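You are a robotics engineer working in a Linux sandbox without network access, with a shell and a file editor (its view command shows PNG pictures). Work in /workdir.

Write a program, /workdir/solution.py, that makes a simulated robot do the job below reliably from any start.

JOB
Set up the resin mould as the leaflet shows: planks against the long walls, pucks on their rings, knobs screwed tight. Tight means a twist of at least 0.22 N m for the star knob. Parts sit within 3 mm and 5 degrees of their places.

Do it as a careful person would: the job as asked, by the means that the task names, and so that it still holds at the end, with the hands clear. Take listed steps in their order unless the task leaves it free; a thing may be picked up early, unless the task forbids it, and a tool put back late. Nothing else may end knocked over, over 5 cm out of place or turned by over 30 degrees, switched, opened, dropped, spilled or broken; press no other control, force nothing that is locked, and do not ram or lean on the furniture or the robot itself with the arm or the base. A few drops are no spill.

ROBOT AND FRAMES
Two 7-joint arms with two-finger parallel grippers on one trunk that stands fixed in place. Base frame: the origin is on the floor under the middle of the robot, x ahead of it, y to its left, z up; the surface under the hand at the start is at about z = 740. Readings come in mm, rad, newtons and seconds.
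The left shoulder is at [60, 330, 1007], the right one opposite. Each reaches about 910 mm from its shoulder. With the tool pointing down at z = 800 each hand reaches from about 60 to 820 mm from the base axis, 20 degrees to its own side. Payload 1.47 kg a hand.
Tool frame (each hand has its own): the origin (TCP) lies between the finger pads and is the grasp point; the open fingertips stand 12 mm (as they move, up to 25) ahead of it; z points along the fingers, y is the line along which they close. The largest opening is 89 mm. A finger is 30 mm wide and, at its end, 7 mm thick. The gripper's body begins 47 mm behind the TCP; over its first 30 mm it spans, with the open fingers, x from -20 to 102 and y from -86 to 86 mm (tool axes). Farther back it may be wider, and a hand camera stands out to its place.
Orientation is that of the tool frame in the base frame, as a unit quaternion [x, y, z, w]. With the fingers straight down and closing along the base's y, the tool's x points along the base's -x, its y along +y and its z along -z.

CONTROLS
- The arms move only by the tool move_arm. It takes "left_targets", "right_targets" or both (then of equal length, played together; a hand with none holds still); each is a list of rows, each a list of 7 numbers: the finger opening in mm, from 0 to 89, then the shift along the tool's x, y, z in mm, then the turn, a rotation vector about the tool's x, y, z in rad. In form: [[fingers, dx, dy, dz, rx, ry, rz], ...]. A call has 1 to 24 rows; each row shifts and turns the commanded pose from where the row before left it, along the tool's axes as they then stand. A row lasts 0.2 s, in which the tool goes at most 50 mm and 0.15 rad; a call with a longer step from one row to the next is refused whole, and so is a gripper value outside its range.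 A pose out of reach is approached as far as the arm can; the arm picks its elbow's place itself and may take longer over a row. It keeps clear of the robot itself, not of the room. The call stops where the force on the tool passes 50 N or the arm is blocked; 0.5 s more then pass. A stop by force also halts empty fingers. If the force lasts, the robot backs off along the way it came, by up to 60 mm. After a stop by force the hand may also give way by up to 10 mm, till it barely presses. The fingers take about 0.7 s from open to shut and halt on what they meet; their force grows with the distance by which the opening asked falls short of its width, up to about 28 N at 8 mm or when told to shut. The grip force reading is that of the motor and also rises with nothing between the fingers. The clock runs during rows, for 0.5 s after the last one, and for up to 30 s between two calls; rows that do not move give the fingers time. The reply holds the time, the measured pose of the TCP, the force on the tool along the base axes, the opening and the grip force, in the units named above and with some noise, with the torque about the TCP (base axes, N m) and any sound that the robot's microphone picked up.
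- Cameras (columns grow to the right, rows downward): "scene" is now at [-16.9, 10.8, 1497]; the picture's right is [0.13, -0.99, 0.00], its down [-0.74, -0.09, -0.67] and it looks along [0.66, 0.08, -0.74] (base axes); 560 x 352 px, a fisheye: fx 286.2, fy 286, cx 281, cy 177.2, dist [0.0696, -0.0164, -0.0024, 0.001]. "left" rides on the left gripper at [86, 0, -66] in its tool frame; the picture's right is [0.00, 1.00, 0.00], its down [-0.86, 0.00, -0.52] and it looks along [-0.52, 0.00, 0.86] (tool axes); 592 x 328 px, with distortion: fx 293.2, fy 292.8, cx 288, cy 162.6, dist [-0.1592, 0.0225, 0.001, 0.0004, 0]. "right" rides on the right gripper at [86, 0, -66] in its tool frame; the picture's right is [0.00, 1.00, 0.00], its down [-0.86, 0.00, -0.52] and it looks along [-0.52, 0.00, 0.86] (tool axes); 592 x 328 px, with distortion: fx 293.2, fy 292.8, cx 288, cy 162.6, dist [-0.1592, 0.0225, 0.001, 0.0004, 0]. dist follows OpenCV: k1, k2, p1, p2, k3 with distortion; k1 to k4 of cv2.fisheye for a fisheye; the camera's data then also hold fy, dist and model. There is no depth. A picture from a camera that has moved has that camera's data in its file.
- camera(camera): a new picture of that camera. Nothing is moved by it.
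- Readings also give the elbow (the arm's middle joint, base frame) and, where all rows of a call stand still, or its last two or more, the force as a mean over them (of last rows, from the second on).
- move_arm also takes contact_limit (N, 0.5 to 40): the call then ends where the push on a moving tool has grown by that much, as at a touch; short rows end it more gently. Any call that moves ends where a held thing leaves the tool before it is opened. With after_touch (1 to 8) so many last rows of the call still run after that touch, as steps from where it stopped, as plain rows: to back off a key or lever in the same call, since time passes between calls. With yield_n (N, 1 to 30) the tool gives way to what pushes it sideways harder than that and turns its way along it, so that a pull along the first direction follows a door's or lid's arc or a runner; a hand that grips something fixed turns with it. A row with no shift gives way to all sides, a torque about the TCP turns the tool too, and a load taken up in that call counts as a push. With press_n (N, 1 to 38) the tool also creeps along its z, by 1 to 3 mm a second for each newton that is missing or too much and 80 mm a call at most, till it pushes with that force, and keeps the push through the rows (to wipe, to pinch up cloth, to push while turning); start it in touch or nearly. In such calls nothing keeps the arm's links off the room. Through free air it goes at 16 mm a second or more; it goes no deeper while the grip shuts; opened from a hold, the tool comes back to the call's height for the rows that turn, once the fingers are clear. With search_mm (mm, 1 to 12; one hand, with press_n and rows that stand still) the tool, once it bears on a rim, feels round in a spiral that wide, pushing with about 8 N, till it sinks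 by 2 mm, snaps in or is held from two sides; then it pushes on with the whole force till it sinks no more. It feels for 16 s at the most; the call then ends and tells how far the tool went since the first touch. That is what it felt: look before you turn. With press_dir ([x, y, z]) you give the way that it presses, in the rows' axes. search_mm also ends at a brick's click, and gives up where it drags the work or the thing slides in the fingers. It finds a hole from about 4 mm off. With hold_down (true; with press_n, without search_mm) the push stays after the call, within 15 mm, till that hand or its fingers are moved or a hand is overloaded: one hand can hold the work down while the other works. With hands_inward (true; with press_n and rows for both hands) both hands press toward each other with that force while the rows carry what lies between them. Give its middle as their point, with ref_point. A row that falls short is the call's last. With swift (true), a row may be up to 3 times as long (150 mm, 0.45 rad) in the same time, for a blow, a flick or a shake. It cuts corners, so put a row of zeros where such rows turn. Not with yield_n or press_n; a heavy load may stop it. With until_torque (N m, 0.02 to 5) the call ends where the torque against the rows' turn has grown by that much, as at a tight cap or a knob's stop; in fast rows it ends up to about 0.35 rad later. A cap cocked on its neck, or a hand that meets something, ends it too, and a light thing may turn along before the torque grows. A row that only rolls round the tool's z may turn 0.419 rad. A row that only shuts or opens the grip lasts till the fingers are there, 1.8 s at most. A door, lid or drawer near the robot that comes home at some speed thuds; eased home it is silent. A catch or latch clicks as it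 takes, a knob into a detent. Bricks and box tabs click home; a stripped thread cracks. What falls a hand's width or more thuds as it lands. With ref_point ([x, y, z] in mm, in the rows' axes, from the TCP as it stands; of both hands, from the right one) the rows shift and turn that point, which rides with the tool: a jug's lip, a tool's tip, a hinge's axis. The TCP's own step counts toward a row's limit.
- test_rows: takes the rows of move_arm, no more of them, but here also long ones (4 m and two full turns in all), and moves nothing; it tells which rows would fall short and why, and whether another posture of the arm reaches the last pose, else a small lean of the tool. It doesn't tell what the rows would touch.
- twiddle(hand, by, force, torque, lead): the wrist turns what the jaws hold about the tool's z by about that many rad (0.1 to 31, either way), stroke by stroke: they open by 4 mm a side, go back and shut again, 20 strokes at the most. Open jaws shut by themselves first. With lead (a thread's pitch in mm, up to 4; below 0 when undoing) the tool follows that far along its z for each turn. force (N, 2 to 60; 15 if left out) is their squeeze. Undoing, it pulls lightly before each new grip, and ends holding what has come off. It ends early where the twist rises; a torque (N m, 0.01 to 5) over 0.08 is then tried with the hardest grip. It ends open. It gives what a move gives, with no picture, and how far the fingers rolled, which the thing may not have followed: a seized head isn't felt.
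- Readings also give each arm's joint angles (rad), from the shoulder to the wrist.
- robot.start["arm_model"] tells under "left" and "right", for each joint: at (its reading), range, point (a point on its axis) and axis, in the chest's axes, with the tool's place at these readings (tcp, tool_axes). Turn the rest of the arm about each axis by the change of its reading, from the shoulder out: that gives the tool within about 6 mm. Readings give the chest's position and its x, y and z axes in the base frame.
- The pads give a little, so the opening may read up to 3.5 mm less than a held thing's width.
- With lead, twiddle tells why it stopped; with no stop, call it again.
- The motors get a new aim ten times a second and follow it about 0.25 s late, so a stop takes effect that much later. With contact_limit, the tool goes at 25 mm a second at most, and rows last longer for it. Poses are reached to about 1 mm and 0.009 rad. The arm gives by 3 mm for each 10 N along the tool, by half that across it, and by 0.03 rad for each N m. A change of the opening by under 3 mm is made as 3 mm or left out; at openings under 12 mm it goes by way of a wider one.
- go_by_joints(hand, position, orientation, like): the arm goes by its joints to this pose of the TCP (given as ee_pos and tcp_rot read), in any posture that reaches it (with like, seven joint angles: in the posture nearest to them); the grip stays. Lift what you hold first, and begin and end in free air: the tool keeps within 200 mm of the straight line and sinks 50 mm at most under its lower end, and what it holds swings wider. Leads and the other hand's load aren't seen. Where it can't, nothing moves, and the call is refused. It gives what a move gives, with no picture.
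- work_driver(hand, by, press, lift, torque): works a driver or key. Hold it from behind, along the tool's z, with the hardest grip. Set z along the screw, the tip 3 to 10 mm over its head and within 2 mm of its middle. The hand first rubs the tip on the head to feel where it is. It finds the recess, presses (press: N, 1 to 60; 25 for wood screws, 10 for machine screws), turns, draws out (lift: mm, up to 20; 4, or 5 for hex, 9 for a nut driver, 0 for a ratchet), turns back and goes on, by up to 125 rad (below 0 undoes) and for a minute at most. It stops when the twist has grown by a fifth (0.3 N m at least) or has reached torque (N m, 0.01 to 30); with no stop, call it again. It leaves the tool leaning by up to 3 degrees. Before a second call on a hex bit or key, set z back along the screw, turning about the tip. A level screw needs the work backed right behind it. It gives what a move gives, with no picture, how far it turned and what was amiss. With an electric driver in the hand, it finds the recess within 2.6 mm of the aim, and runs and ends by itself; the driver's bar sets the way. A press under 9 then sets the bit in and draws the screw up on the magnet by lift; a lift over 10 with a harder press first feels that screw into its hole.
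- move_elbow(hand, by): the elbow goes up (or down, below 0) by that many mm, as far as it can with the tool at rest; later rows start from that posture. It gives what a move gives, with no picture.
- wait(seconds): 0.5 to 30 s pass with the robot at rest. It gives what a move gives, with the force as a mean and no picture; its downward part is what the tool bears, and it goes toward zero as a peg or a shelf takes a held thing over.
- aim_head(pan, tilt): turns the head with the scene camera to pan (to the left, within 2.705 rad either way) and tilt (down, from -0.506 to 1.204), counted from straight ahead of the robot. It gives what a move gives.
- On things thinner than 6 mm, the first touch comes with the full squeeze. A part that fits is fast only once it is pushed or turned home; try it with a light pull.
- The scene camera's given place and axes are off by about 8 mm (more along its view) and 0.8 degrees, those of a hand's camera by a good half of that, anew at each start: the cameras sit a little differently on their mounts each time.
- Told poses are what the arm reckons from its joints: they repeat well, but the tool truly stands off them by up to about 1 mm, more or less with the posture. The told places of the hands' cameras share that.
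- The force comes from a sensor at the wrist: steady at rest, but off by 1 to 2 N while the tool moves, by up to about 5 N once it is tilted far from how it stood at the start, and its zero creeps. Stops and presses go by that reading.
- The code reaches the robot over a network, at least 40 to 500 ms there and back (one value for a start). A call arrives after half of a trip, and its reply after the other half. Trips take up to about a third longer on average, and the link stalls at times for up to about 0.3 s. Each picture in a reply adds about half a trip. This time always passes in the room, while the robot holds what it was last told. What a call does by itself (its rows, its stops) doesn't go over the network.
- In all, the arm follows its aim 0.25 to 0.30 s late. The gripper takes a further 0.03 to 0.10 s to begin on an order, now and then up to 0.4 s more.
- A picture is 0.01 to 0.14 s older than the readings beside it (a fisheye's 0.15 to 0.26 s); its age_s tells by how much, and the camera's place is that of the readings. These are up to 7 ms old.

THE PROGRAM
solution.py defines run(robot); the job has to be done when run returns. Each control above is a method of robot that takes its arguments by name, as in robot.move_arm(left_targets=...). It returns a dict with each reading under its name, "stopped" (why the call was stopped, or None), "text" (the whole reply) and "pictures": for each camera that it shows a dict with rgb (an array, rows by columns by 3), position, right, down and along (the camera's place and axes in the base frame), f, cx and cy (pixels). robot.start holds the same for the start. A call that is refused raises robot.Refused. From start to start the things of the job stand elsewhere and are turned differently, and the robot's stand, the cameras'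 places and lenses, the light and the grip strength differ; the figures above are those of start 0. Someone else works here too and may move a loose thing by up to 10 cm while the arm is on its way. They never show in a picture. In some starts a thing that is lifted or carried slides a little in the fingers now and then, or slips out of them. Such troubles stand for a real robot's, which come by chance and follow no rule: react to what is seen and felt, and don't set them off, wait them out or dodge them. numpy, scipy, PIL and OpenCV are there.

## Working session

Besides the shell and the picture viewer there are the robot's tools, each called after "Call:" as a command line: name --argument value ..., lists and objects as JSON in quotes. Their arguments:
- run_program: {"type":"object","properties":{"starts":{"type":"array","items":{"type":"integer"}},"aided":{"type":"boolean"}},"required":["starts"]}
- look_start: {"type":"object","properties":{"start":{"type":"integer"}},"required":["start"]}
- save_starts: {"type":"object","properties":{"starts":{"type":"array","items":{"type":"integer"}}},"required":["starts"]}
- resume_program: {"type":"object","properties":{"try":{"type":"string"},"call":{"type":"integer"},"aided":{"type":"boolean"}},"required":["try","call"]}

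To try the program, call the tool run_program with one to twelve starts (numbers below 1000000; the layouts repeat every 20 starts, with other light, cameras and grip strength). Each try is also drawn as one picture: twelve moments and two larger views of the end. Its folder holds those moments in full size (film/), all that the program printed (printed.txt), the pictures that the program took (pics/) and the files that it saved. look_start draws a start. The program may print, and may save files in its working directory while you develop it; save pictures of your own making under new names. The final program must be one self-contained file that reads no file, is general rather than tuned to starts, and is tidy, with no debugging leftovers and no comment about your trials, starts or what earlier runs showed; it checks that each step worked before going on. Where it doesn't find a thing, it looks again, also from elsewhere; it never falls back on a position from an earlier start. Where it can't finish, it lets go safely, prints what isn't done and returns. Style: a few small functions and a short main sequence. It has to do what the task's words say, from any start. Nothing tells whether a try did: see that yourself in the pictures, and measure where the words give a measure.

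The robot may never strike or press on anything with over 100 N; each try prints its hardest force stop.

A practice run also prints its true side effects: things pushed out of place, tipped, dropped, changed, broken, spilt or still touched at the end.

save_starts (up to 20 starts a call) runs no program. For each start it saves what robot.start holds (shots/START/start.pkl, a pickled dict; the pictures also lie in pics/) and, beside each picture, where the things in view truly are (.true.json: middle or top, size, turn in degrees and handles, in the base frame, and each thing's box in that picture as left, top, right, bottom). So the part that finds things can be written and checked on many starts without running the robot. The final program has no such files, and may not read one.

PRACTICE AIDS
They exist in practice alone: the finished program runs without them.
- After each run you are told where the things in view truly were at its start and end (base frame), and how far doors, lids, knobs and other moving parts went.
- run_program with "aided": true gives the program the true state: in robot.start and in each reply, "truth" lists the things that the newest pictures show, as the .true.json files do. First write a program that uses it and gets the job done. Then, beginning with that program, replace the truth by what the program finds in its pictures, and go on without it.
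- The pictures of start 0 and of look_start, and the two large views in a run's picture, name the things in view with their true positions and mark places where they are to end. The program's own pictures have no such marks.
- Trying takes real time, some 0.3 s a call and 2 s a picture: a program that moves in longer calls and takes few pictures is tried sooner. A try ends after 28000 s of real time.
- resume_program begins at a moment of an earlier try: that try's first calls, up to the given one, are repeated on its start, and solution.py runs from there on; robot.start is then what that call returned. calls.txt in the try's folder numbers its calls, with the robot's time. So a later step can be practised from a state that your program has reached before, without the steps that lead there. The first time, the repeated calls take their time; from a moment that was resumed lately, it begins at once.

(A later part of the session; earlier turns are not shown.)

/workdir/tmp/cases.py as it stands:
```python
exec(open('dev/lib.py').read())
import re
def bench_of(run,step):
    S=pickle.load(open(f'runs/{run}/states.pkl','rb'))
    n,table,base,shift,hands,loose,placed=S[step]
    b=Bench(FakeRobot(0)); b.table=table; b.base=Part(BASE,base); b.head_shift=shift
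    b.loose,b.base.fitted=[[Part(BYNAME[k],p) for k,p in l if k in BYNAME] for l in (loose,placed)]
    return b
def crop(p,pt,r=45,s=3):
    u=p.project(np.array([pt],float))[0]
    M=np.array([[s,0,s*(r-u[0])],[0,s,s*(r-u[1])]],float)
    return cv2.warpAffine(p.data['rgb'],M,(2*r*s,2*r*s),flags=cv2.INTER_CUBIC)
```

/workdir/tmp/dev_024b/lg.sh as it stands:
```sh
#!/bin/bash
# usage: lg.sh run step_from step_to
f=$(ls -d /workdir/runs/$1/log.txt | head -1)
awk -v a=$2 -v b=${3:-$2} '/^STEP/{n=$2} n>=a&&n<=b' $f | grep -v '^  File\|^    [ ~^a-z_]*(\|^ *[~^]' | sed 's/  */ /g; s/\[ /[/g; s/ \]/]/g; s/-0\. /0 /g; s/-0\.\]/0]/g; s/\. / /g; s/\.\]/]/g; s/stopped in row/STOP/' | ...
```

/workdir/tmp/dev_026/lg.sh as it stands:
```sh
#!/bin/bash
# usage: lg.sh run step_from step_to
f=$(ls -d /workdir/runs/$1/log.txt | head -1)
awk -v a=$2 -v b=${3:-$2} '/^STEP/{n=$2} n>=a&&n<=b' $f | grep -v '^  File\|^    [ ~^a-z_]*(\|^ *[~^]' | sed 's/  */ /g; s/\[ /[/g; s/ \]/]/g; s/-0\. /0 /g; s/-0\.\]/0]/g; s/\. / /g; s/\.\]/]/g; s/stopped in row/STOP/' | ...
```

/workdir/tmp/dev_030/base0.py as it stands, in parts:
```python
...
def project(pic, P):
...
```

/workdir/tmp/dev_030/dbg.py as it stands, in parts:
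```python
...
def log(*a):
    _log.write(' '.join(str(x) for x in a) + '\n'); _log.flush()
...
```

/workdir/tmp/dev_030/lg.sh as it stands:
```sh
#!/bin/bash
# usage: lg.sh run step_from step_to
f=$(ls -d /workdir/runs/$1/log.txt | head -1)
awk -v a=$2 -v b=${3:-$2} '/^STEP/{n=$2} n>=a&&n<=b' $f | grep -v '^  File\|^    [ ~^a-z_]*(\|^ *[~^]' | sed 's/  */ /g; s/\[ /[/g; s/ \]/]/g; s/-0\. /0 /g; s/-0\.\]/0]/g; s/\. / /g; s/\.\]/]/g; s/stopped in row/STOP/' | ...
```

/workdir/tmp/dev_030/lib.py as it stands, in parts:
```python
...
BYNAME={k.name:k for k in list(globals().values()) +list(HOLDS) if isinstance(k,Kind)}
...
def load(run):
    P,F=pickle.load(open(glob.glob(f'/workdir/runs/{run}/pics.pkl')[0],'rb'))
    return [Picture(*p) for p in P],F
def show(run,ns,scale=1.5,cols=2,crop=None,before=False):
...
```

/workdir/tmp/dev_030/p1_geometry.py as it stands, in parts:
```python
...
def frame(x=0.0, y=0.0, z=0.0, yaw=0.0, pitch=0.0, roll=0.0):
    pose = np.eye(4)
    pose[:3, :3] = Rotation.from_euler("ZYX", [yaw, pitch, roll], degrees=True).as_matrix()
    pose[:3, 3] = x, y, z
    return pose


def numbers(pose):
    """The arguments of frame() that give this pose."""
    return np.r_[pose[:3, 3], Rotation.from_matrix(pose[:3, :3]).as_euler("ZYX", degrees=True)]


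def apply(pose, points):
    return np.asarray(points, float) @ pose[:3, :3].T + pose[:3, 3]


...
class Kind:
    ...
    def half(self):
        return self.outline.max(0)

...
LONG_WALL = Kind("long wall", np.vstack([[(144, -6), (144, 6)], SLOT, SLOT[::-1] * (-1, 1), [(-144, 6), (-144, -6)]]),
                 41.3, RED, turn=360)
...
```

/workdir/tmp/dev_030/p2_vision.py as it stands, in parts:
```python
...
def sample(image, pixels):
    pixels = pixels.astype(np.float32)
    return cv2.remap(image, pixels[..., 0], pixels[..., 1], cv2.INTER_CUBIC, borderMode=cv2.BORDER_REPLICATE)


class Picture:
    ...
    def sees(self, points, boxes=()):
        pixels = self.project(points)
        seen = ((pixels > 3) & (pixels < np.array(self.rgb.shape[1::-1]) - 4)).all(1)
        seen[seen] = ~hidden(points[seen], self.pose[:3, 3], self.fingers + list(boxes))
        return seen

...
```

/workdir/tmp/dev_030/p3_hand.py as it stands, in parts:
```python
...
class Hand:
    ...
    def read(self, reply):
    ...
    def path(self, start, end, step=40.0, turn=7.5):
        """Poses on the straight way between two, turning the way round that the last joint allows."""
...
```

```bash
cd /workdir; python3 dev/ev.py 031; dev/lg.sh 031_start142 2 3 | cut -c1-190 | head -125
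```

```text
031_start101 n=16 base 638,-47,-5.4 clamp(0,-68):[1.1,1.4,0.0] press(50,-68):[-0.7,2.0,-0.5]
031_start102 n=16 base 685,54,-6.3 pale(-44,0):[1.5,-0.4,0.0] bow(0,0):[1.7,0.4,0.0]
031_start109 n=16 base 639,4,-5.9 
031_start111 n=16 base 640,-43,-6.3 
031_start119 n=16 base 591,-145,-5.9 
031_start121 n=16 base 638,-42,-5.6 
031_start122 n=16 base 685,58,-6.6 pale(-44,0):[0.8,1.6,0.0] bow(0,0):[1.1,1.6,0.0] press(-50,-68):[1.7,0.5,-0.5]
031_start131 n=16 base 638,-45,-6.2 
/workdir/runs/031_start142/truth.pkl 1-dimensional array given. Array must be two-dimensional
031_start82 n=16 base 685,54,-6.5 press(-50,68):[1.0,-1.6,-0.5]
STEP 2 long wall [-76 0] call 97 base [691.1 56.3 -5.9]
 98 l 19 [-397.2 424.8 260 40.9 0 0] err [-0.5 0.4 -0.3 0.2 0.3 -0.1] F [-0.1 -0.1 0.3] T [3 -1 -1] w 18.5 
TRUE long mould wall [767.0, 47.0, 773.0] 84.0 tilt 0 rel [76 -1 33]
 way left cost 2.9 grasp [-2.4 0 41.1 0 -10 0] goal [-76 0 12 -90 0 0] slack 56 66 24.0 True
 102 l 9 [-113.9 272.3 138.1 1.6 -10 0] err [-0.7 -0.1 0.3 0.1 -0.1 -0.1] F [-0.4 -0.2 0.6] T [3 -4 0] w 24.4 
 105 l 4 [16 276 138.1 1.6 -10 0] err [0.3 -1.6 1.3 0.1 0 -0.1] F [-0.3 0.1 0.3] T [0 -3 -1] w 24.4 
 refine 23 long wall [16.6 276.4 0 -178.5] moved [-1.9 0.4 179.8] 0.88
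 way left cost 1.8 grasp [0 0 38.9 180 0 0] goal [-76 0 12 -90 0 0] slack 42 76 24.0 True
 108 l 2 [16.6 276.4 135.9 1.5 0 0] err [-0.2 0.6 -0.9 -0.1 0 -0.1] F [0 -0.2 0.2] T [4 0 -1] w 24.4 
 109 l 2 [16.6 276.4 91.2 1.5 0 0] err [-0.3 0.3 0.1 -0.2 0.1 0.5] F [-0.8 -0.6 0.6] T [10 -14 0] w 24.4 
 110 l 11 [16.6 276.4 38.9 1.5 0 0] err [-0.6 -0.3 -1.1 -0.2 0.1 -0.1] F [-0.2 0 0.3] T [0 -3 0] w 24.4 
 111 l 1 [16 276.1 37.8 1.2 0.1 -0.1] err [0.1 0.1 0.1 0.5 0 0] F [-0.1 0.1 0.4] T [2 -4 -3] w 12.0 
 112 l 5 [16.1 276.4 134.9 1.5 0.1 0] err [-0.1 -0.2 -0.3 -0.2 -0.2 0] F [0 -0.2 -1.2] T [2 -4 0] w 12.0 
 113 l 12 [-76 -0.5 134.9 90 0.1 0] err [0.7 -1 0.3 0.4 -0.1 0.2] F [0 0 -1.2] T [4 -1 -1] w 12.0 
 align 24 long wall [0 0.2 0.1 -0.1 0 -0.1] 0.88 
 align 24 long wall [0 0.2 4 -0.1 0.4 -0.1] 0.89 
 base 24 [0.3 -0.6 0] 0.87 0.87 True
 116 l 4 [-76.2 -1.5 65.8 90.1 2.1 -0.1] err [0.6 0.3 0.3 0 0.2 -0.1] F [-0.2 -0.3 -1.1] T [7 -3 0] w 12.0 
 117 l 5 [-76.2 -1.5 55.8 90.1 2.1 -0.1] err [0.3 0.7 -0.2 0 0.2 -0.1] F [-0.3 -0.1 -1.2] T [5 -4 0] w 12.0 
 118 l 2 [-76.2 1.8 55.8 90.1 2.1 -0.1] err [-0.2 -0.4 0.4 0 -0.4 -0.1] F [0.1 -0.2 -1.1] T [6 1 0] w 12.0 
 119 l 3 [-76.2 0.3 50.8 90.1 0.1 -0.1] err [-0.2 0.7 1.9 -0.2 0.8 0] F [0.1 -0.3 -1] T [7 1 0] w 12.0 STOP 3 (left ha 
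 120 l 17 [-76.2 0.3 51.5 89.9 1 -0.1] err [0.2 0.4 1.1 0 0.1 0.1] F [0.1 -0.4 -0.4] T [-4 -2 3] w 12.0 
 121 l 2 [-76.2 0.3 50.8 90.1 0.1 -0.1] err [0.4 -0.6 1.9 -0.1 0.8 0.2] F [-0.1 -0.5 0.3] T [-2 2 -5] w 12.0 STOP 2 (left ha 
 122 l 17 [-76.2 0.3 51.5 90 1 0.1] err [-0.4 -0.5 1 -0.1 -0.4 -0.1] F [0.8 -0.9 3.1] T [1 -3 -6] w 12.0 
 123 l 1 [-76.2 0.3 50.8 90.1 0.1 -0.1] err [-0.4 -0.4 1.7 -0.2 0.4 0.1] F [0.7 -0.5 0.9] T [13 -6 17] w 12.0 STOP 1 (left ha 
 124 l 17 [-76.2 0.3 51.3 89.9 0.6 0.1] err [-0.2 -0.5 1.1 -0.1 0.1 0.1] F [0.1 -1.5 2.7] T [1 -5 -1] w 12.0 
 125 l 2 [-76.2 0.3 50.8 90.1 0.1 -0.1] err [-0.7 0.1 1.6 -0.1 0.5 0] F [-0.3 0.1 1.7] T [14 -5 11] w 12.0 STOP 2 (left ha 
 126 l 1 [-76.2 -0.5 50.8 90.1 0.1 -0.1] err [-0.1 0.4 1.6 -0.2 -0.1 0.2] F [-2 0.6 3.4] T [-23 2 -2] w 12.0 
 127 l 9 [-76.4 -0.1 52.4 89.9 0 0.2] err [0.1 -0.1 0 0 0 0] F [-1.3 0.7 3] T [-21 1 -1] w 12.0 
 128 l 17 [-76.3 -0.2 52.4 89.9 0 0.2] err [0.1 0.3 0 0.1 -0.2 -0.2] F [-0.5 -0.4 3.2] T [-6 -2 12] w 12.0 
 129 l 17 [-76.2 0.1 52.4 90 -0.2 0] err [-0.2 -1.1 0 -0.1 -0.2 0] F [-0.2 -1.4 2.9] T [-10 -3 -4] w 12.0 
 130 l 17 [-76.4 -1 52.4 89.9 -0.3 0] err [0 -0.4 -0.1 0 -0.2 0] F [0.2 -1.1 3.3] T [-2 -4 1] w 12.0 
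 131 l 1 [-76.3 -1.4 52.3 89.9 -0.5 0] err [-0.3 0.3 -0.1 0.1 -0.1 0.1] F [0 0.1 0.4] T [-2 -1 0] w 18.5 
 132 l 5 [-76.2 -0.5 134.8 90.1 0.1 -0.1] err [0.1 1.5 -0.7 0.4 -0.2 -0.3] F [-0.1 -0.3 0.1] T [4 -1 0] w 18.5 
 133 l 3 [38.9 1 159.1 90.4 0 -0.3] err [-13.5 0.2 -3.8 0 0.4 0.1] F [-0.3 0 -0.3] T [-1 -5 0] w 18.5 [0.4 1.2 0 0.4 0 1.6 1.9]
 134 l 1 [38.9 1 159.1 90.4 0 -0.3] err [-13.5 -0.1 -3.8 0 0.4 0.1] F [-0.1 0.1 0.1] T [-2 -1 0] w 18.5 [0.4 1.2 0 0.4 0 1.6 1.9]
 base 25 [-0.2 0.3 0] 0.96 0.96 True
 align 25 long wall [0.2 0 4 0 -1.1 0.1] 0.72 
check long wall [0.2 0 4 0 -1.1 0.1] 0.72
 137 l 1 [-12.3 12.2 161.6 90.5 0.4 -0.3] err [-0.1 0.2 0.4 0 0.2 -0.2] F [-0.2 -0.1 0.4] T [1 -3 0] w 18.5 
 base 26 [0.2 -0.2 0] 0.88 0.88 True
 align 26 long wall [0 -0.1 4.3 0 -0.7 0.1] 0.75 
check long wall [0 -0.1 4.3 0 -0.7 0.1] 0.75
 140 l 1 [-50.3 23.9 167.8 90.5 0.4 -0.4] err [-0.1 0.2 -0.1 0 0.1 -0.1] F [-0.2 -0.3 0.7] T [5 -3 0] w 18.5 
 base 27 [0.3 0.2 -0.1] 0.86 0.86 True
 align 27 long wall [0 -0.2 4.2 0 0.1 0.2] 0.96 
check long wall [0 -0.2 4.2 0 0.1 0.2] 0.96
STEP 3 short wall [0 126] call 142 base [691.6 55.8 -6]
 143 l 14 [-398.4 424.6 260 41 0 0] err [1.8 1 2.7 -0.1 -0.1 0.1] F [-0.2 0 0.2] T [0 -3 0] w 18.5 
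TRUE long mould wall [612.0, 39.0, 776.0] 84.0 tilt 1 rel [-77 -25 36]
 way right cost 8.7 grasp [8 0 46.9 0 0 0] goal [-80 -180 0 0 0 0] slack 52 67 24.0 False
 147 r 13 [57.4 -283.8 143.9 13.1 0 0] err [-1.4 0 -0.5 0 0.3 0.1] F [-0.2 0.6 -0.3] T [-9 -4 1] w 23.5 
 150 r 2 [68.7 -332.5 143.9 13.1 0 0] err [0.6 0.3 0 0.2 -0.3 -0.4] F [-0.3 0.3 -0.5] T [-5 -3 0] w 23.5 
 refine 30 clamp bar [-8.6 -294.9 0 -174.5] moved [-1.1 1.5 0.4] 0.94
 refine 30 short wall [60.6 -336.1 0 12.6] moved [-0.7 -1.7 -0.5] 0.99
 way right cost 7.2 grasp [8 0 46.9 0 0 0] goal [-80 -180 0 0 0 0] slack 52 67 24.0 False
 153 r 1 [68.4 -334.3 143.9 12.6 0 0] err [0 0 -0.3 0.1 0.2 0.4] F [-0.1 0.3 -0.3] T [-5 -3 0] w 23.5 
 154 r 2 [68.4 -334.3 99.2 12.6 0 0] err [-0.3 0.1 0 0.1 0 -0.3] F [-0.3 0.6 -0.3] T [-11 -6 0] w 23.5 
 155 r 11 [68.4 -334.3 46.9 12.6 0 0] err [0 -0.4 -0.5 0.1 0.1 0.2] F [-0.1 0.3 0.2] T [-4 -3 0] w 23.5 
 156 r 1 [68.4 -334.7 46.4 12.7 0.1 0.2] err [0 -0.1 0.2 0 -0.1 0] F [-0.2 0.3 0.3] T [-5 -4 1] w 12.0 
 157 r 5 [68.3 -334.4 143.6 12.6 0 0] err [-0.3 0.1 -0.4 0.1 0.1 0.2] F [-0.2 0.2 -1.2] T [-4 -4 0] w 12.0 
 158 r 6 [-72.1 -180 143.6 0 0 0] err [0.3 0.8 -0.8 -0.2 -0.2 -0.2] F [-0.3 0.2 -0.8] T [-4 -6 0] w 12.0 
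 159 r 4 [-72.1 -180 66.6 0 0 0] err [4.9 2.3 10.5 -0.2 -0.9 0.5] F [0.5 -0.1 13.2] T [13 -6 -1] w 12.0 [0.1 0.6 0.3 1.7 -0.2 0.9 0.6]
 160 r 14 [-72.1 -180 42.6 0 0 0] err [5 1.9 33.5 -0.2 -0.9 0.6] F [-0.1 0 -0.8] T [-1 -2 0] w 12.0 STOP 1 (right h 
 161 r 1 [-67.1 -178.1 76.1 -0.2 -0.9 0.6] err [0.3 0.4 1.1 0 0 0] F [-0.1 0.3 0.8] T [-2 -5 -1] w 17.9 
 162 r 4 [-72.1 -180 143.6 0 0 0] err [-0.3 -0.3 -0.7 -0.2 0 0.1] F [-0.1 0.5 -0.3] T [-7 -2 0] w 17.9 
 way left cost 5.2 grasp [4.9 0 49.1 0 -10 0] goal [0 126 12 0 0 0] slack 55 57 24.0 True
 163 r 13 [-289.1 -609.6 260 -29 0 0] err [1.1 -1 1.6 0.3 -0.2 -0.3] F [-0.1 0.4 -0.2] T [-6 -2 -1] w 17.9 
 164 l 17 [-75.1 -130 146.1 0 -10 0] err [-0.8 -1 0.6 -0.2 0.1 0.3] F [-0.4 0.3 0.5] T [-3 -5 -1] w 24.4 
 167 l 2 [-75.1 -180 146.1 0 -10 0] err [-0.3 0.4 -0.4 0 0 -0.2] F [-0.7 0.1 0.6] T [-2 -10 0] w 24.4 
 refine 32 clamp bar [46.6 -213.7 0 7] moved [7.5 1.4 1] 0.94
 refine 32 star knob [-209.2 -164.3 0 108.3] moved [-3.7 3 57.3] 0.93
 refine 32 star knob [-154.6 -226.4 0 87.3] moved [-0.7 2 36.3] 0.95
 refine 32 short wall [-75.9 -177.3 0 -0.7] moved [4.1 2.7 -0.7] 0.88
 way left cost 2.9 grasp [4.9 0 49.1 0 -10 0] goal [0 126 12 0 0 0] slack 53 57 24.0 True
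 170 l 1 [-71 -177.3 146.1 -0.7 -10 0] err [0.4 -0.7 -0.4 0.2 0.1 -0.2] F [-0.6 0.2 0.5] T [-2 -8 1] w 24.4 
 171 l 2 [-71 -177.3 101.4 -0.7 -10 0] err [-0.2 0.7 0.1 0.1 -0.1 0.2] F [-0.8 0 0.6] T [-1 -10 0] w 24.4 
 172 l 11 [-71 -177.3 49.1 -0.7 -10 0] err [0 -0.1 36.9 0.1 0 0.2] F [-0.7 -0.1 0] T [1 -8 0] w 24.4 STOP 5 (left ha 
TROUBLE the fingers met something on their way to the short wall
DO recover
 174 l 3 [-70.8 -177.7 137 -0.7 -10.1 0.1] err [0.3 0.4 0 0 0 0] F [-0.5 0.1 0.6] T [0 -5 0] w 24.4 
 176 r 1 [-287.7 -609.5 261.5 -28.7 -0.1 -0.4] err [0 0 0 0 0 0] F [-0.5 0.2 -0.2] T [-4 -8 1] w 17.9 
 177 l 18 [-398.4 424.6 260 41 0 0] err [1.7 1.1 -1.7 0 0.1 0] F [-0.4 -0.1 0.2] T [2 -7 0] w 24.4 
TRUE short mould wall [597.0, -113.0, 761.0] -7.0 tilt 0 rel [-76 -178 21]
TRUE long mould wall [614.0, 51.0, 776.0] 84.0 tilt 1 rel [-77 -13 36]
 base 33 [-0.3 -0.4 0] 0.76 0.76 True
STEP 3 short wall [0 126] call 179 base [691.3 55.5 -6]
 way left cost 5.2 grasp [4.9 0 49.1 0 -10 0] goal [0 126 12 0 0 0] slack 53 57 24.0 True
 182 l 17 [-70.2 -126.9 146.1 -0.8 -10 0] err [-1.4 -1.4 0.3 -0.5 -0.2 0.1] F [-0.8 -0.1 0.4] T [1 -9 1] w 24.4 
 185 l 2 [-70.8 -176.9 146.1 -0.8 -10 0] err [0.6 1.3 0.9 0.2 -0.3 0.1] F [-0.6 0.2 1] T [-3 -7 0] w 24.4 
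 refine 36 clamp bar [46.9 -213.5 0 7] moved [4.5 -1.7 1] 0.95
 refine 36 star knob [-208.9 -164.1 0 49.1] moved [-1.8 -0.2 28.1] 0.93
 refine 36 star knob [-154.3 -226.1 0 27.1] moved [0.5 -2.4 6.1] 0.96
 refine 36 short wall [-75.6 -177.2 0 -0.7] moved [0.2 -0.3 0.1] 0.86
 way left cost 2.9 grasp [4.9 0 49.1 0 -10 0] goal [0 126 12 0 0 0] slack 53 57 24.0 True
 188 l 1 [-70.7 -177.2 146.1 -0.7 -10 0] err [-0.3 -0.3 0.2 0 0.3 0] F [-0.7 0.3 0.6] T [-4 -8 -1] w 24.4 
 189 l 2 [-70.7 -177.2 101.4 -0.7 -10 0] err [-0.2 0.5 0.2 0 0.3 0] F [-0.9 -0.1 0.6] T [2 -11 0] w 24.4 
 190 l 11 [-70.7 -177.2 49.1 -0.7 -10 0] err [1.1 0.3 28.1 0 -0.2 0.1] F [-0.7 0.1 1.8] T [0 -6 0] w 24.4 STOP 8 (left ha 
TROUBLE the fingers met something on their way to the short wall
DO recover
 192 l 3 [-69.7 -176.9 137 -0.7 -10.2 0.1] err [-0.6 0.8 -1.1 0 0 -0.1] F [-0.6 0.4 0.1] T [-5 -8 0] w 24.4 
 194 r 1 [-287.6 -609 261.4 -28.7 -0.1 -0.4] err [0 0 0 0 0 0] F [-0.4 0.3 -0.1] T [-5 -7 0] w 17.9 
 195 l 18 [-398.1 425.1 260 41 0 0] err [-2.2 -1 1 0 -0.1 -0.1] F [-0.9 0.2 0.6] T [-2 -12 1] w 24.4 
 base 37 [-0.1 -0.1 0] 0.76 0.76 True
STEP 3 short wall [0 126] call 197 base [691.2 55.4 -6]
 way right cost 0.0 grasp [0 0 65.6 0 0 0] goal [-60.5 -177.2 0 29.3 0 0] slack 71 74 0.0 True
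 200 r 12 [-51 -220.6 162.6 29.3 0 0] err [0 -0.5 1.1 0 -0.2 0.1] F [-0.9 0.4 0] T [-7 -16 1] w 0.0 
 203 r 2 [-75.5 -177 162.6 29.3 0 0] err [0 0.6 -1.1 0 -0.2 0.1] F [-0.3 0.1 -0.3] T [-3 -6 1] w 0.0 
 refine 40 clamp bar [47.1 -214.3 0 6.9] moved [4.5 -2.7 0.8] 0.97
 refine 40 star knob [-208.8 -164.2 0 48.3] moved [-1.9 -0.5 27.3] 0.9
 refine 40 star knob [-154.3 -226.4 0 87.3] moved [-1.1 -2.5 36.3] 0.94
 refine 40 short wall [-75.9 -177.7 0 -1] moved [-0.4 -0.6 -0.3] 0.92
 way right cost 0.0 grasp [0 0 65.6 0 0 0] goal [-60.9 -177.9 0 29 0 0] slack 70 73 0.0 True
 206 r 1 [-75.9 -177.7 162.6 29 0 0] err [0.4 0.9 0.1 0.3 0.5 -0.2] F [-0.3 0.1 0] T [-3 -6 1] w 0.0 
DO drag
 207 r 1 [-75.4 -176.8 162.7 29.3 0.5 -0.2] err [0.1 0.1 0.2 0 0 0] F [-0.4 0.1 -0.2] T [-3 -8 0] w 0.0 
 208 r 4 [-75.9 -177.7 100.6 29 0 0] err [-0.2 -0.3 0.5 -0.2 -0.1 0.1] F [-0.5 0.3 -0.1] T [-6 -9 0] w 0.0 
 209 r 16 [-75.9 -177.7 62.6 29 0 0] err [-0.1 -0.1 3.9 -0.2 -0.1 0.1] F [-0.4 0.2 0.5] T [-3 -13 1] w 0.0 STOP 16 (right 
 210 r 6 [-75.9 -177.7 66.5 28.9 -0.1 0.1] err [0.5 0.1 0 0 -0.2 0] F [-0.7 0.4 4.2] T [-4 -9 0] w 0.0 
 211 r 2 [-60.4 -177.9 66.5 28.9 -0.4 0] err [-0.7 0.4 0 0 0.1 0] F [-1.4 0.4 4.6] T [-8 -4 1] w 0.0 
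 212 r 5 [-60.9 -177.9 162.6 29 0 0] err [0 -0.7 -4.4 -0.2 0.5 -0.1] F [-0.6 0.3 -0.5] T [-7 -10 1] w 0.0 [0.1 0.5 0.3 1.6 -0.1 1.1 0.1]
 way left cost 6.3 grasp [4.9 0 49.1 0 -10 0] goal [0 126 12 0 0 0] slack 41 57 24.0 True
 213 r 13 [-288.8 -609.1 260 -29 0 0] err [2.1 0.2 -2 0 0.1 0.2] F [-0.4 0.3 0] T [-6 -7 1] w 0.0 
 214 l 17 [-55.1 -128 146.1 -1 -10 0] err [-0.2 1 -0.8 0.3 0.3 0] F [-0.5 0.4 0.9] T [-5 -5 -1] w 24.4 
 217 l 2 [-56 -178 146.1 -1 -10 0] err [-0.1 -0.3 -0.5 -0.3 0 -0.1] F [-0.7 0.4 1] T [-6 -7 0] w 24.4 
```

View /workdir/runs/031_start142/film.png

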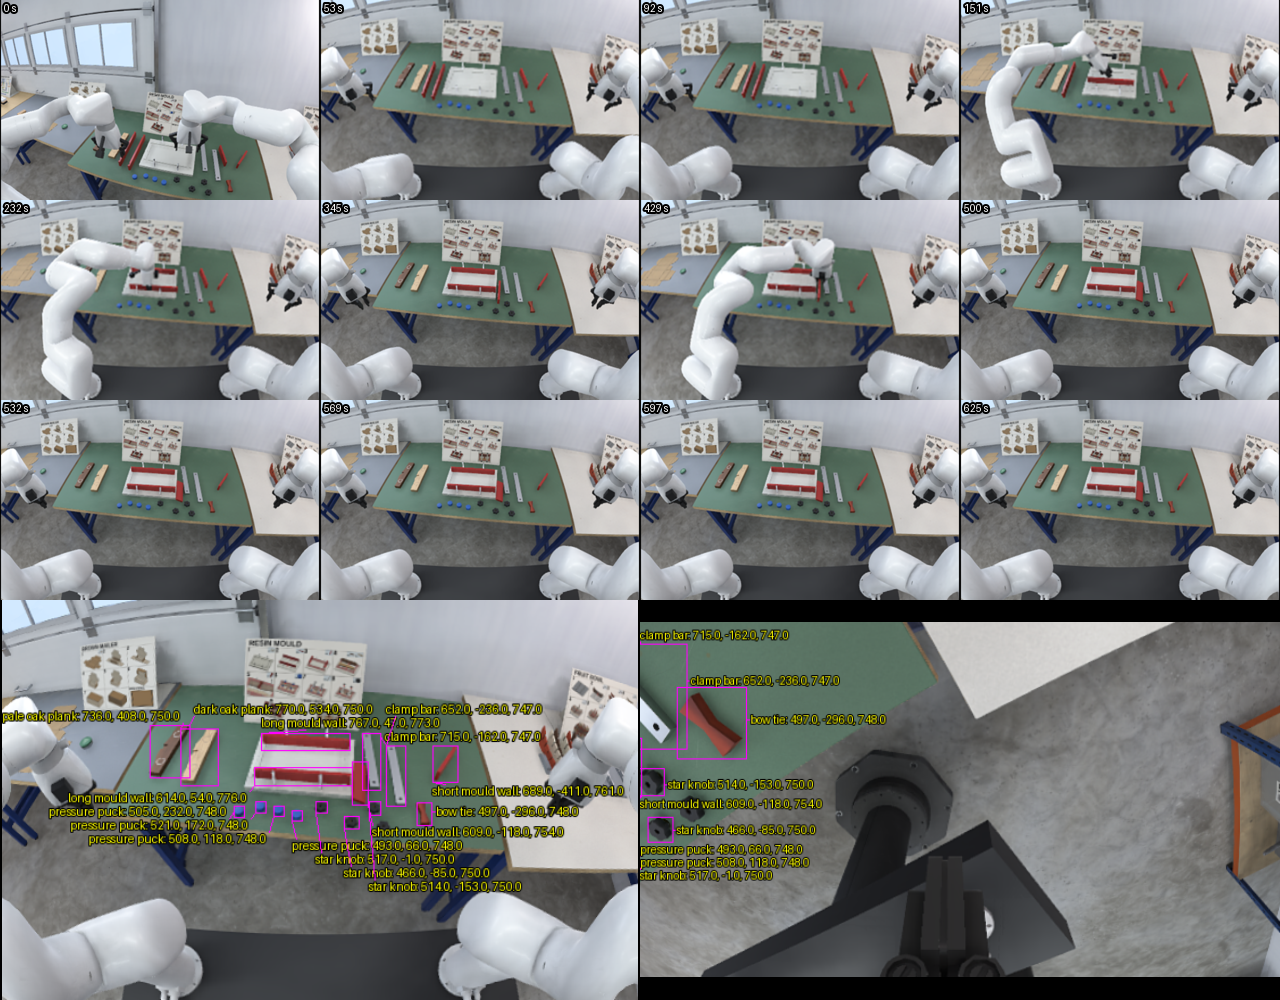

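```bash
cd /workdir; python3 - <<'E'
exec(open('tmp/cases.py').read())
show('031_start142',[22,23,24,25,26,27],scale=1.4)
E
```

```text
(no output)
```

View /workdir/tmp/a.png

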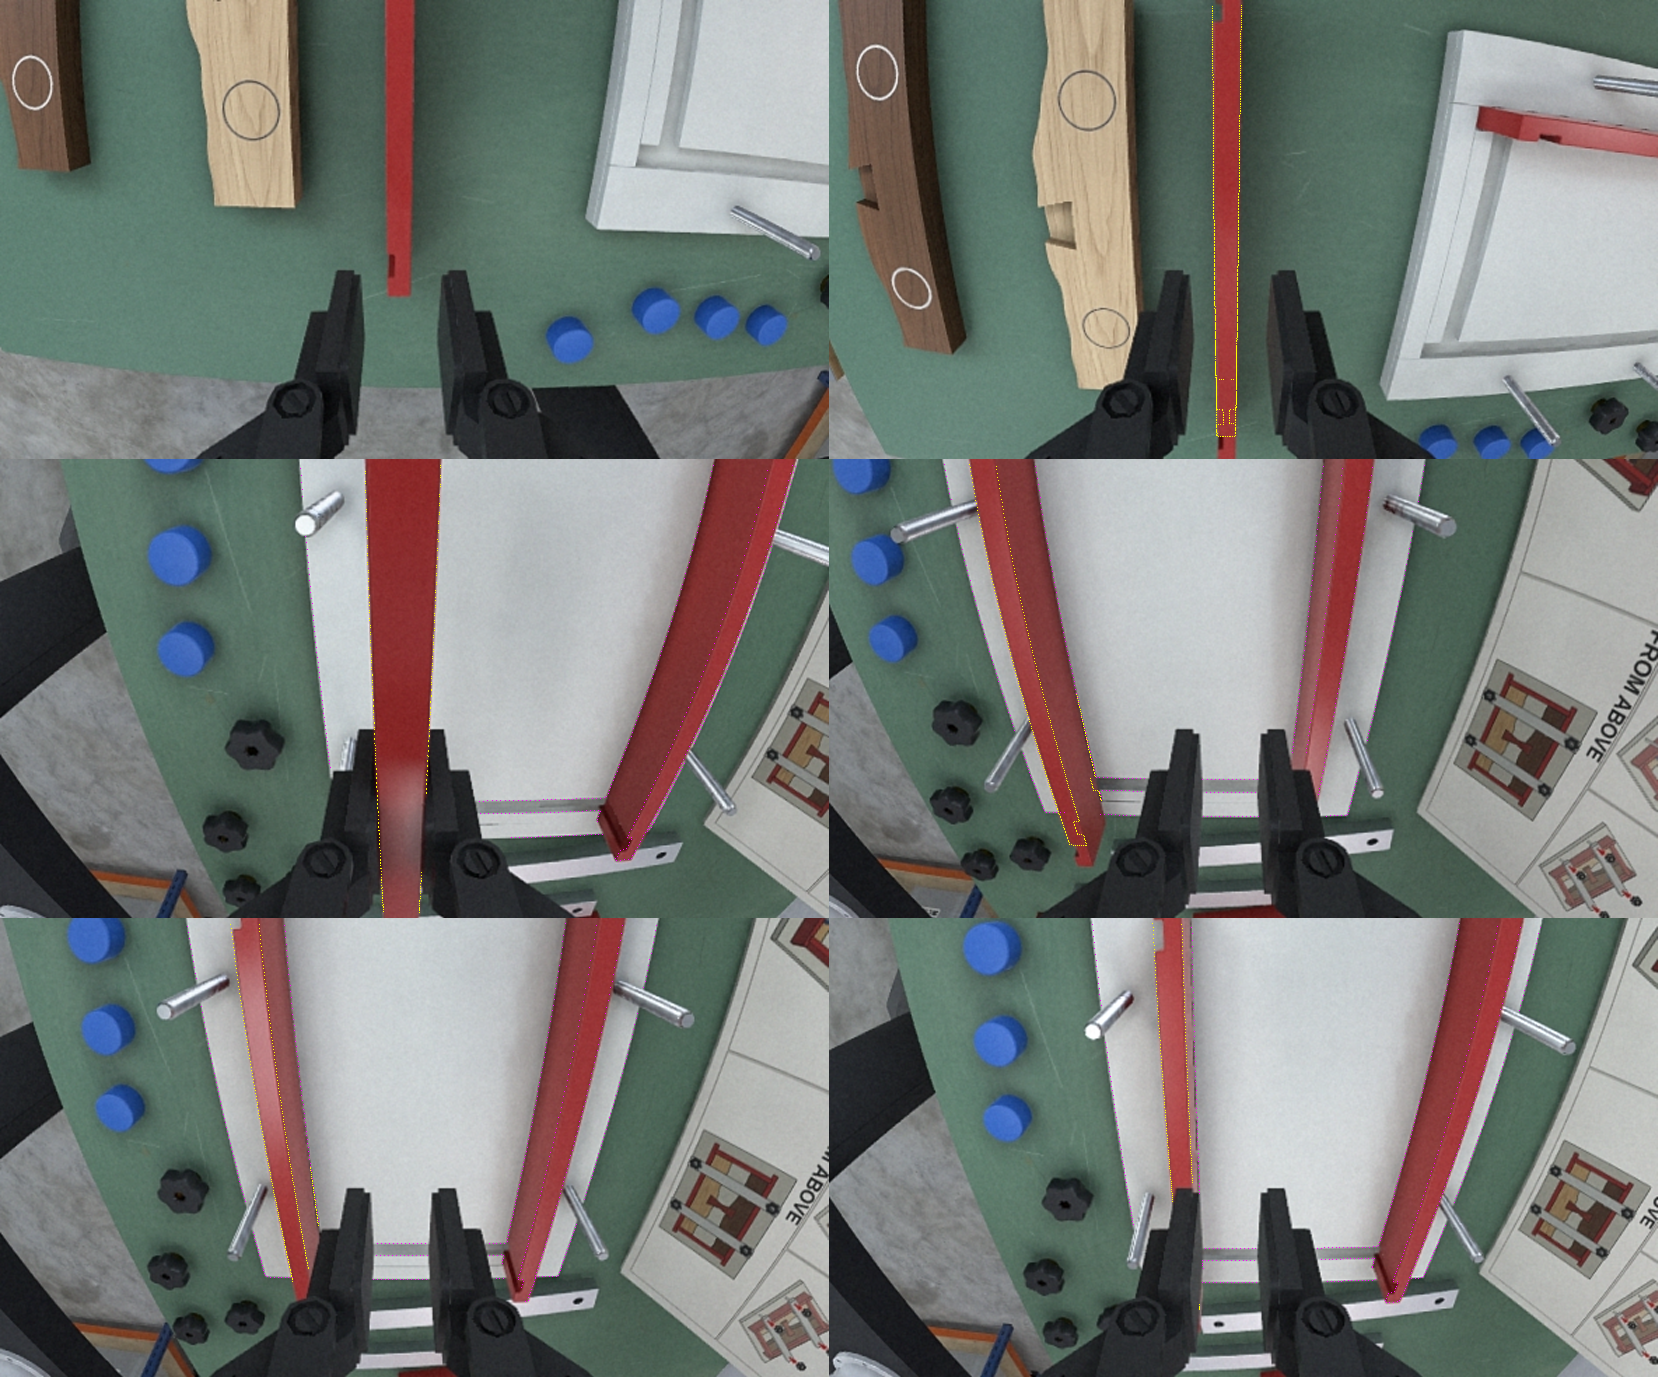

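```bash
cd /workdir; cat > tmp/slot3.py <<'E'
exec(open('tmp/cases.py').read())
import os
def notch(pictures, pose, boxes, ref):
    contrast=0; n=0
    for picture,end in product(pictures,(1,-1)):
        points = apply(pose, list(product((126 * end, ref * end), (4, -4), [LONG_WALL.height])))
        if picture.sees(points, boxes).all():
            a, b = sample(picture.rgb, picture.project(points).reshape(2, 2, 2))
            contrast += norm(a - b, axis=1) @ (1, -1); n+=1
    return contrast if n else np.nan
R=[];H={'long wall':[],'short wall':[]}
for d in sorted(glob.glob('runs/02[5-9]_start*')+glob.glob('runs/03*_start*')):
    if not os.path.exists(d+'/pics.pkl'): continue
    P,F=pickle.load(open(d+'/pics.pkl','rb'))
    for f in F:
        if f[1] in H and abs(f[4][0]-1)<1e-6 and f[4][2]==3:
            e=numbers(inv(f[2])@f[3]); h=e[2]+np.radians(abs(e[4]))*BYNAME[f[1]].half[0]
            H[f[1]].append((round(h,1),d[5:],f[0],round(f[6],2)))
            if f[1]=='long wall':
                p=[Picture(*P[f[0]])]
                R.append((d[5:],f[0],[[notch(p,f[3]@frame(s),f[5],ref) for s in (0,-24,-12,12,24)] for ref in (113,102)]))
for k in H: print(k,len(H[k]),sorted(H[k])[-12:])
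A=np.array([r[2] for r in R])
for i in range(2):
    print('ref',i,'true',np.sort(A[:,i,0])[:10],'nan',np.isnan(A[:,i,0]).sum())
    for j in range(1,5): print('  shift',j,np.nanpercentile(A[:,i,j],[5,50,80,95,100]))
print([(r[0],r[1]) for r in R if not r[2][1][0]>20])
E
python3 tmp/slot3.py
```

```text
long wall 109 [(np.float64(1.9), '026_start52', 18, np.float64(1.0)), (np.float64(1.9), '026_start57', 23, np.float64(0.89)), (np.float64(2.1), '026_start57', 18, np.float64(0.91)), (np.float64(2.2), '026_start59', 23, np.float64(0.77)), (np.float64(2.4), '026_start59', 18, np.float64(0.99)), (np.float64(3.0), '030_start83', 20, np.float64(0.99)), (np.float64(4.5), '031_start142', 27, np.float64(0.96)), (np.float64(6.0), '031_start142', 26, np.float64(0.75)), (np.float64(6.8), '031_start142', 25, np.float64(0.72)), (np.float64(9.2), '026_start55', 21, np.float64(0.99)), (np.float64(9.2), '026_start55', 22, np.float64(0.92)), (np.float64(9.3), '026_start55', 20, np.float64(0.99))]
short wall 99 [(np.float64(2.9), '026_start59', 28, np.float64(0.85)), (np.float64(2.9), '029_start69', 33, np.float64(0.91)), (np.float64(2.9), '030_start83', 35, np.float64(0.64)), (np.float64(2.9), '031_start119', 28, np.float64(0.82)), (np.float64(3.0), '030_start64', 28, np.float64(0.76)), (np.float64(3.0), '030_start79', 28, np.float64(0.76)), (np.float64(3.1), '026_start51', 33, np.float64(0.8)), (np.float64(3.1), '029_start77', 28, np.float64(0.78)), (np.float64(3.1), '030_start88', 28, np.float64(0.88)), (np.float64(3.2), '030_start80', 28, np.float64(0.91)), (np.float64(3.4), '030_start85', 28, np.float64(0.9)), (np.float64(3.5), '025_start44', 28, np.float64(0.81))]
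ref 0 true [-125.51    4.39   19.5    24.96   26.57   29.44   36.96   39.62   41.61   42.37] nan 5
  shift 1 [ -3.48   5.58  12.2   80.06 140.08]
  shift 2 [ -3.77  72.45  83.14  93.63 101.16]
  shift 3 [-11.54  -1.28   6.39 108.15 135.15]
  shift 4 [-13.12   0.18   5.04  12.46  24.71]
ref 1 true [-118.68   -2.07    3.43   12.16   14.44   18.4    18.89   19.48   20.45   23.24] nan 5
  shift 1 [ -6.29  33.38  66.9  147.76 235.32]
  shift 2 [-11.5   -0.89   2.39   6.67  14.28]
  shift 3 [-15.33  -1.96   2.57  11.6   17.86]
  shift 4 [-25.77   1.06   7.9   24.18 102.57]
[('025_start48', 18), ('026_start55', 20), ('026_start56', 23), ('029_start64', 18), ('030_start79', 23), ('030_start81', 20), ('030_start83', 20), ('030_start88', 18), ('031_start119', 23), ('031_start121', 20), ('031_start142', 25), ('031_start142', 26), ('031_start142', 27)]
```

```bash
cd /workdir; python3 - <<'E'
import glob,re
for f in sorted(glob.glob('runs/02[5-9]_start*/log.txt')+glob.glob('runs/03*_start*/log.txt')):
    cur=[]
    for l in list(open(f))+['STEP']:
        if l.startswith('check'): cur.append(re.sub(r'\s+',' ',l.strip()[6:]))
        if l.startswith('TROUBLE') and cur: cur.append('FAIL')
        if l.startswith('STEP'):
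            if len(cur)>1 and 'FAIL' not in cur: print(f.split('/')[1],cur)
            cur=[]
E
```

```text
031_start142 ['long wall [ 0.2 -0. 4. 0. -1.1 0.1] 0.72', 'long wall [-0. -0.1 4.3 -0. -0.7 0.1] 0.75', 'long wall [ 0. -0.2 4.2 0. 0.1 0.2] 0.96']
```

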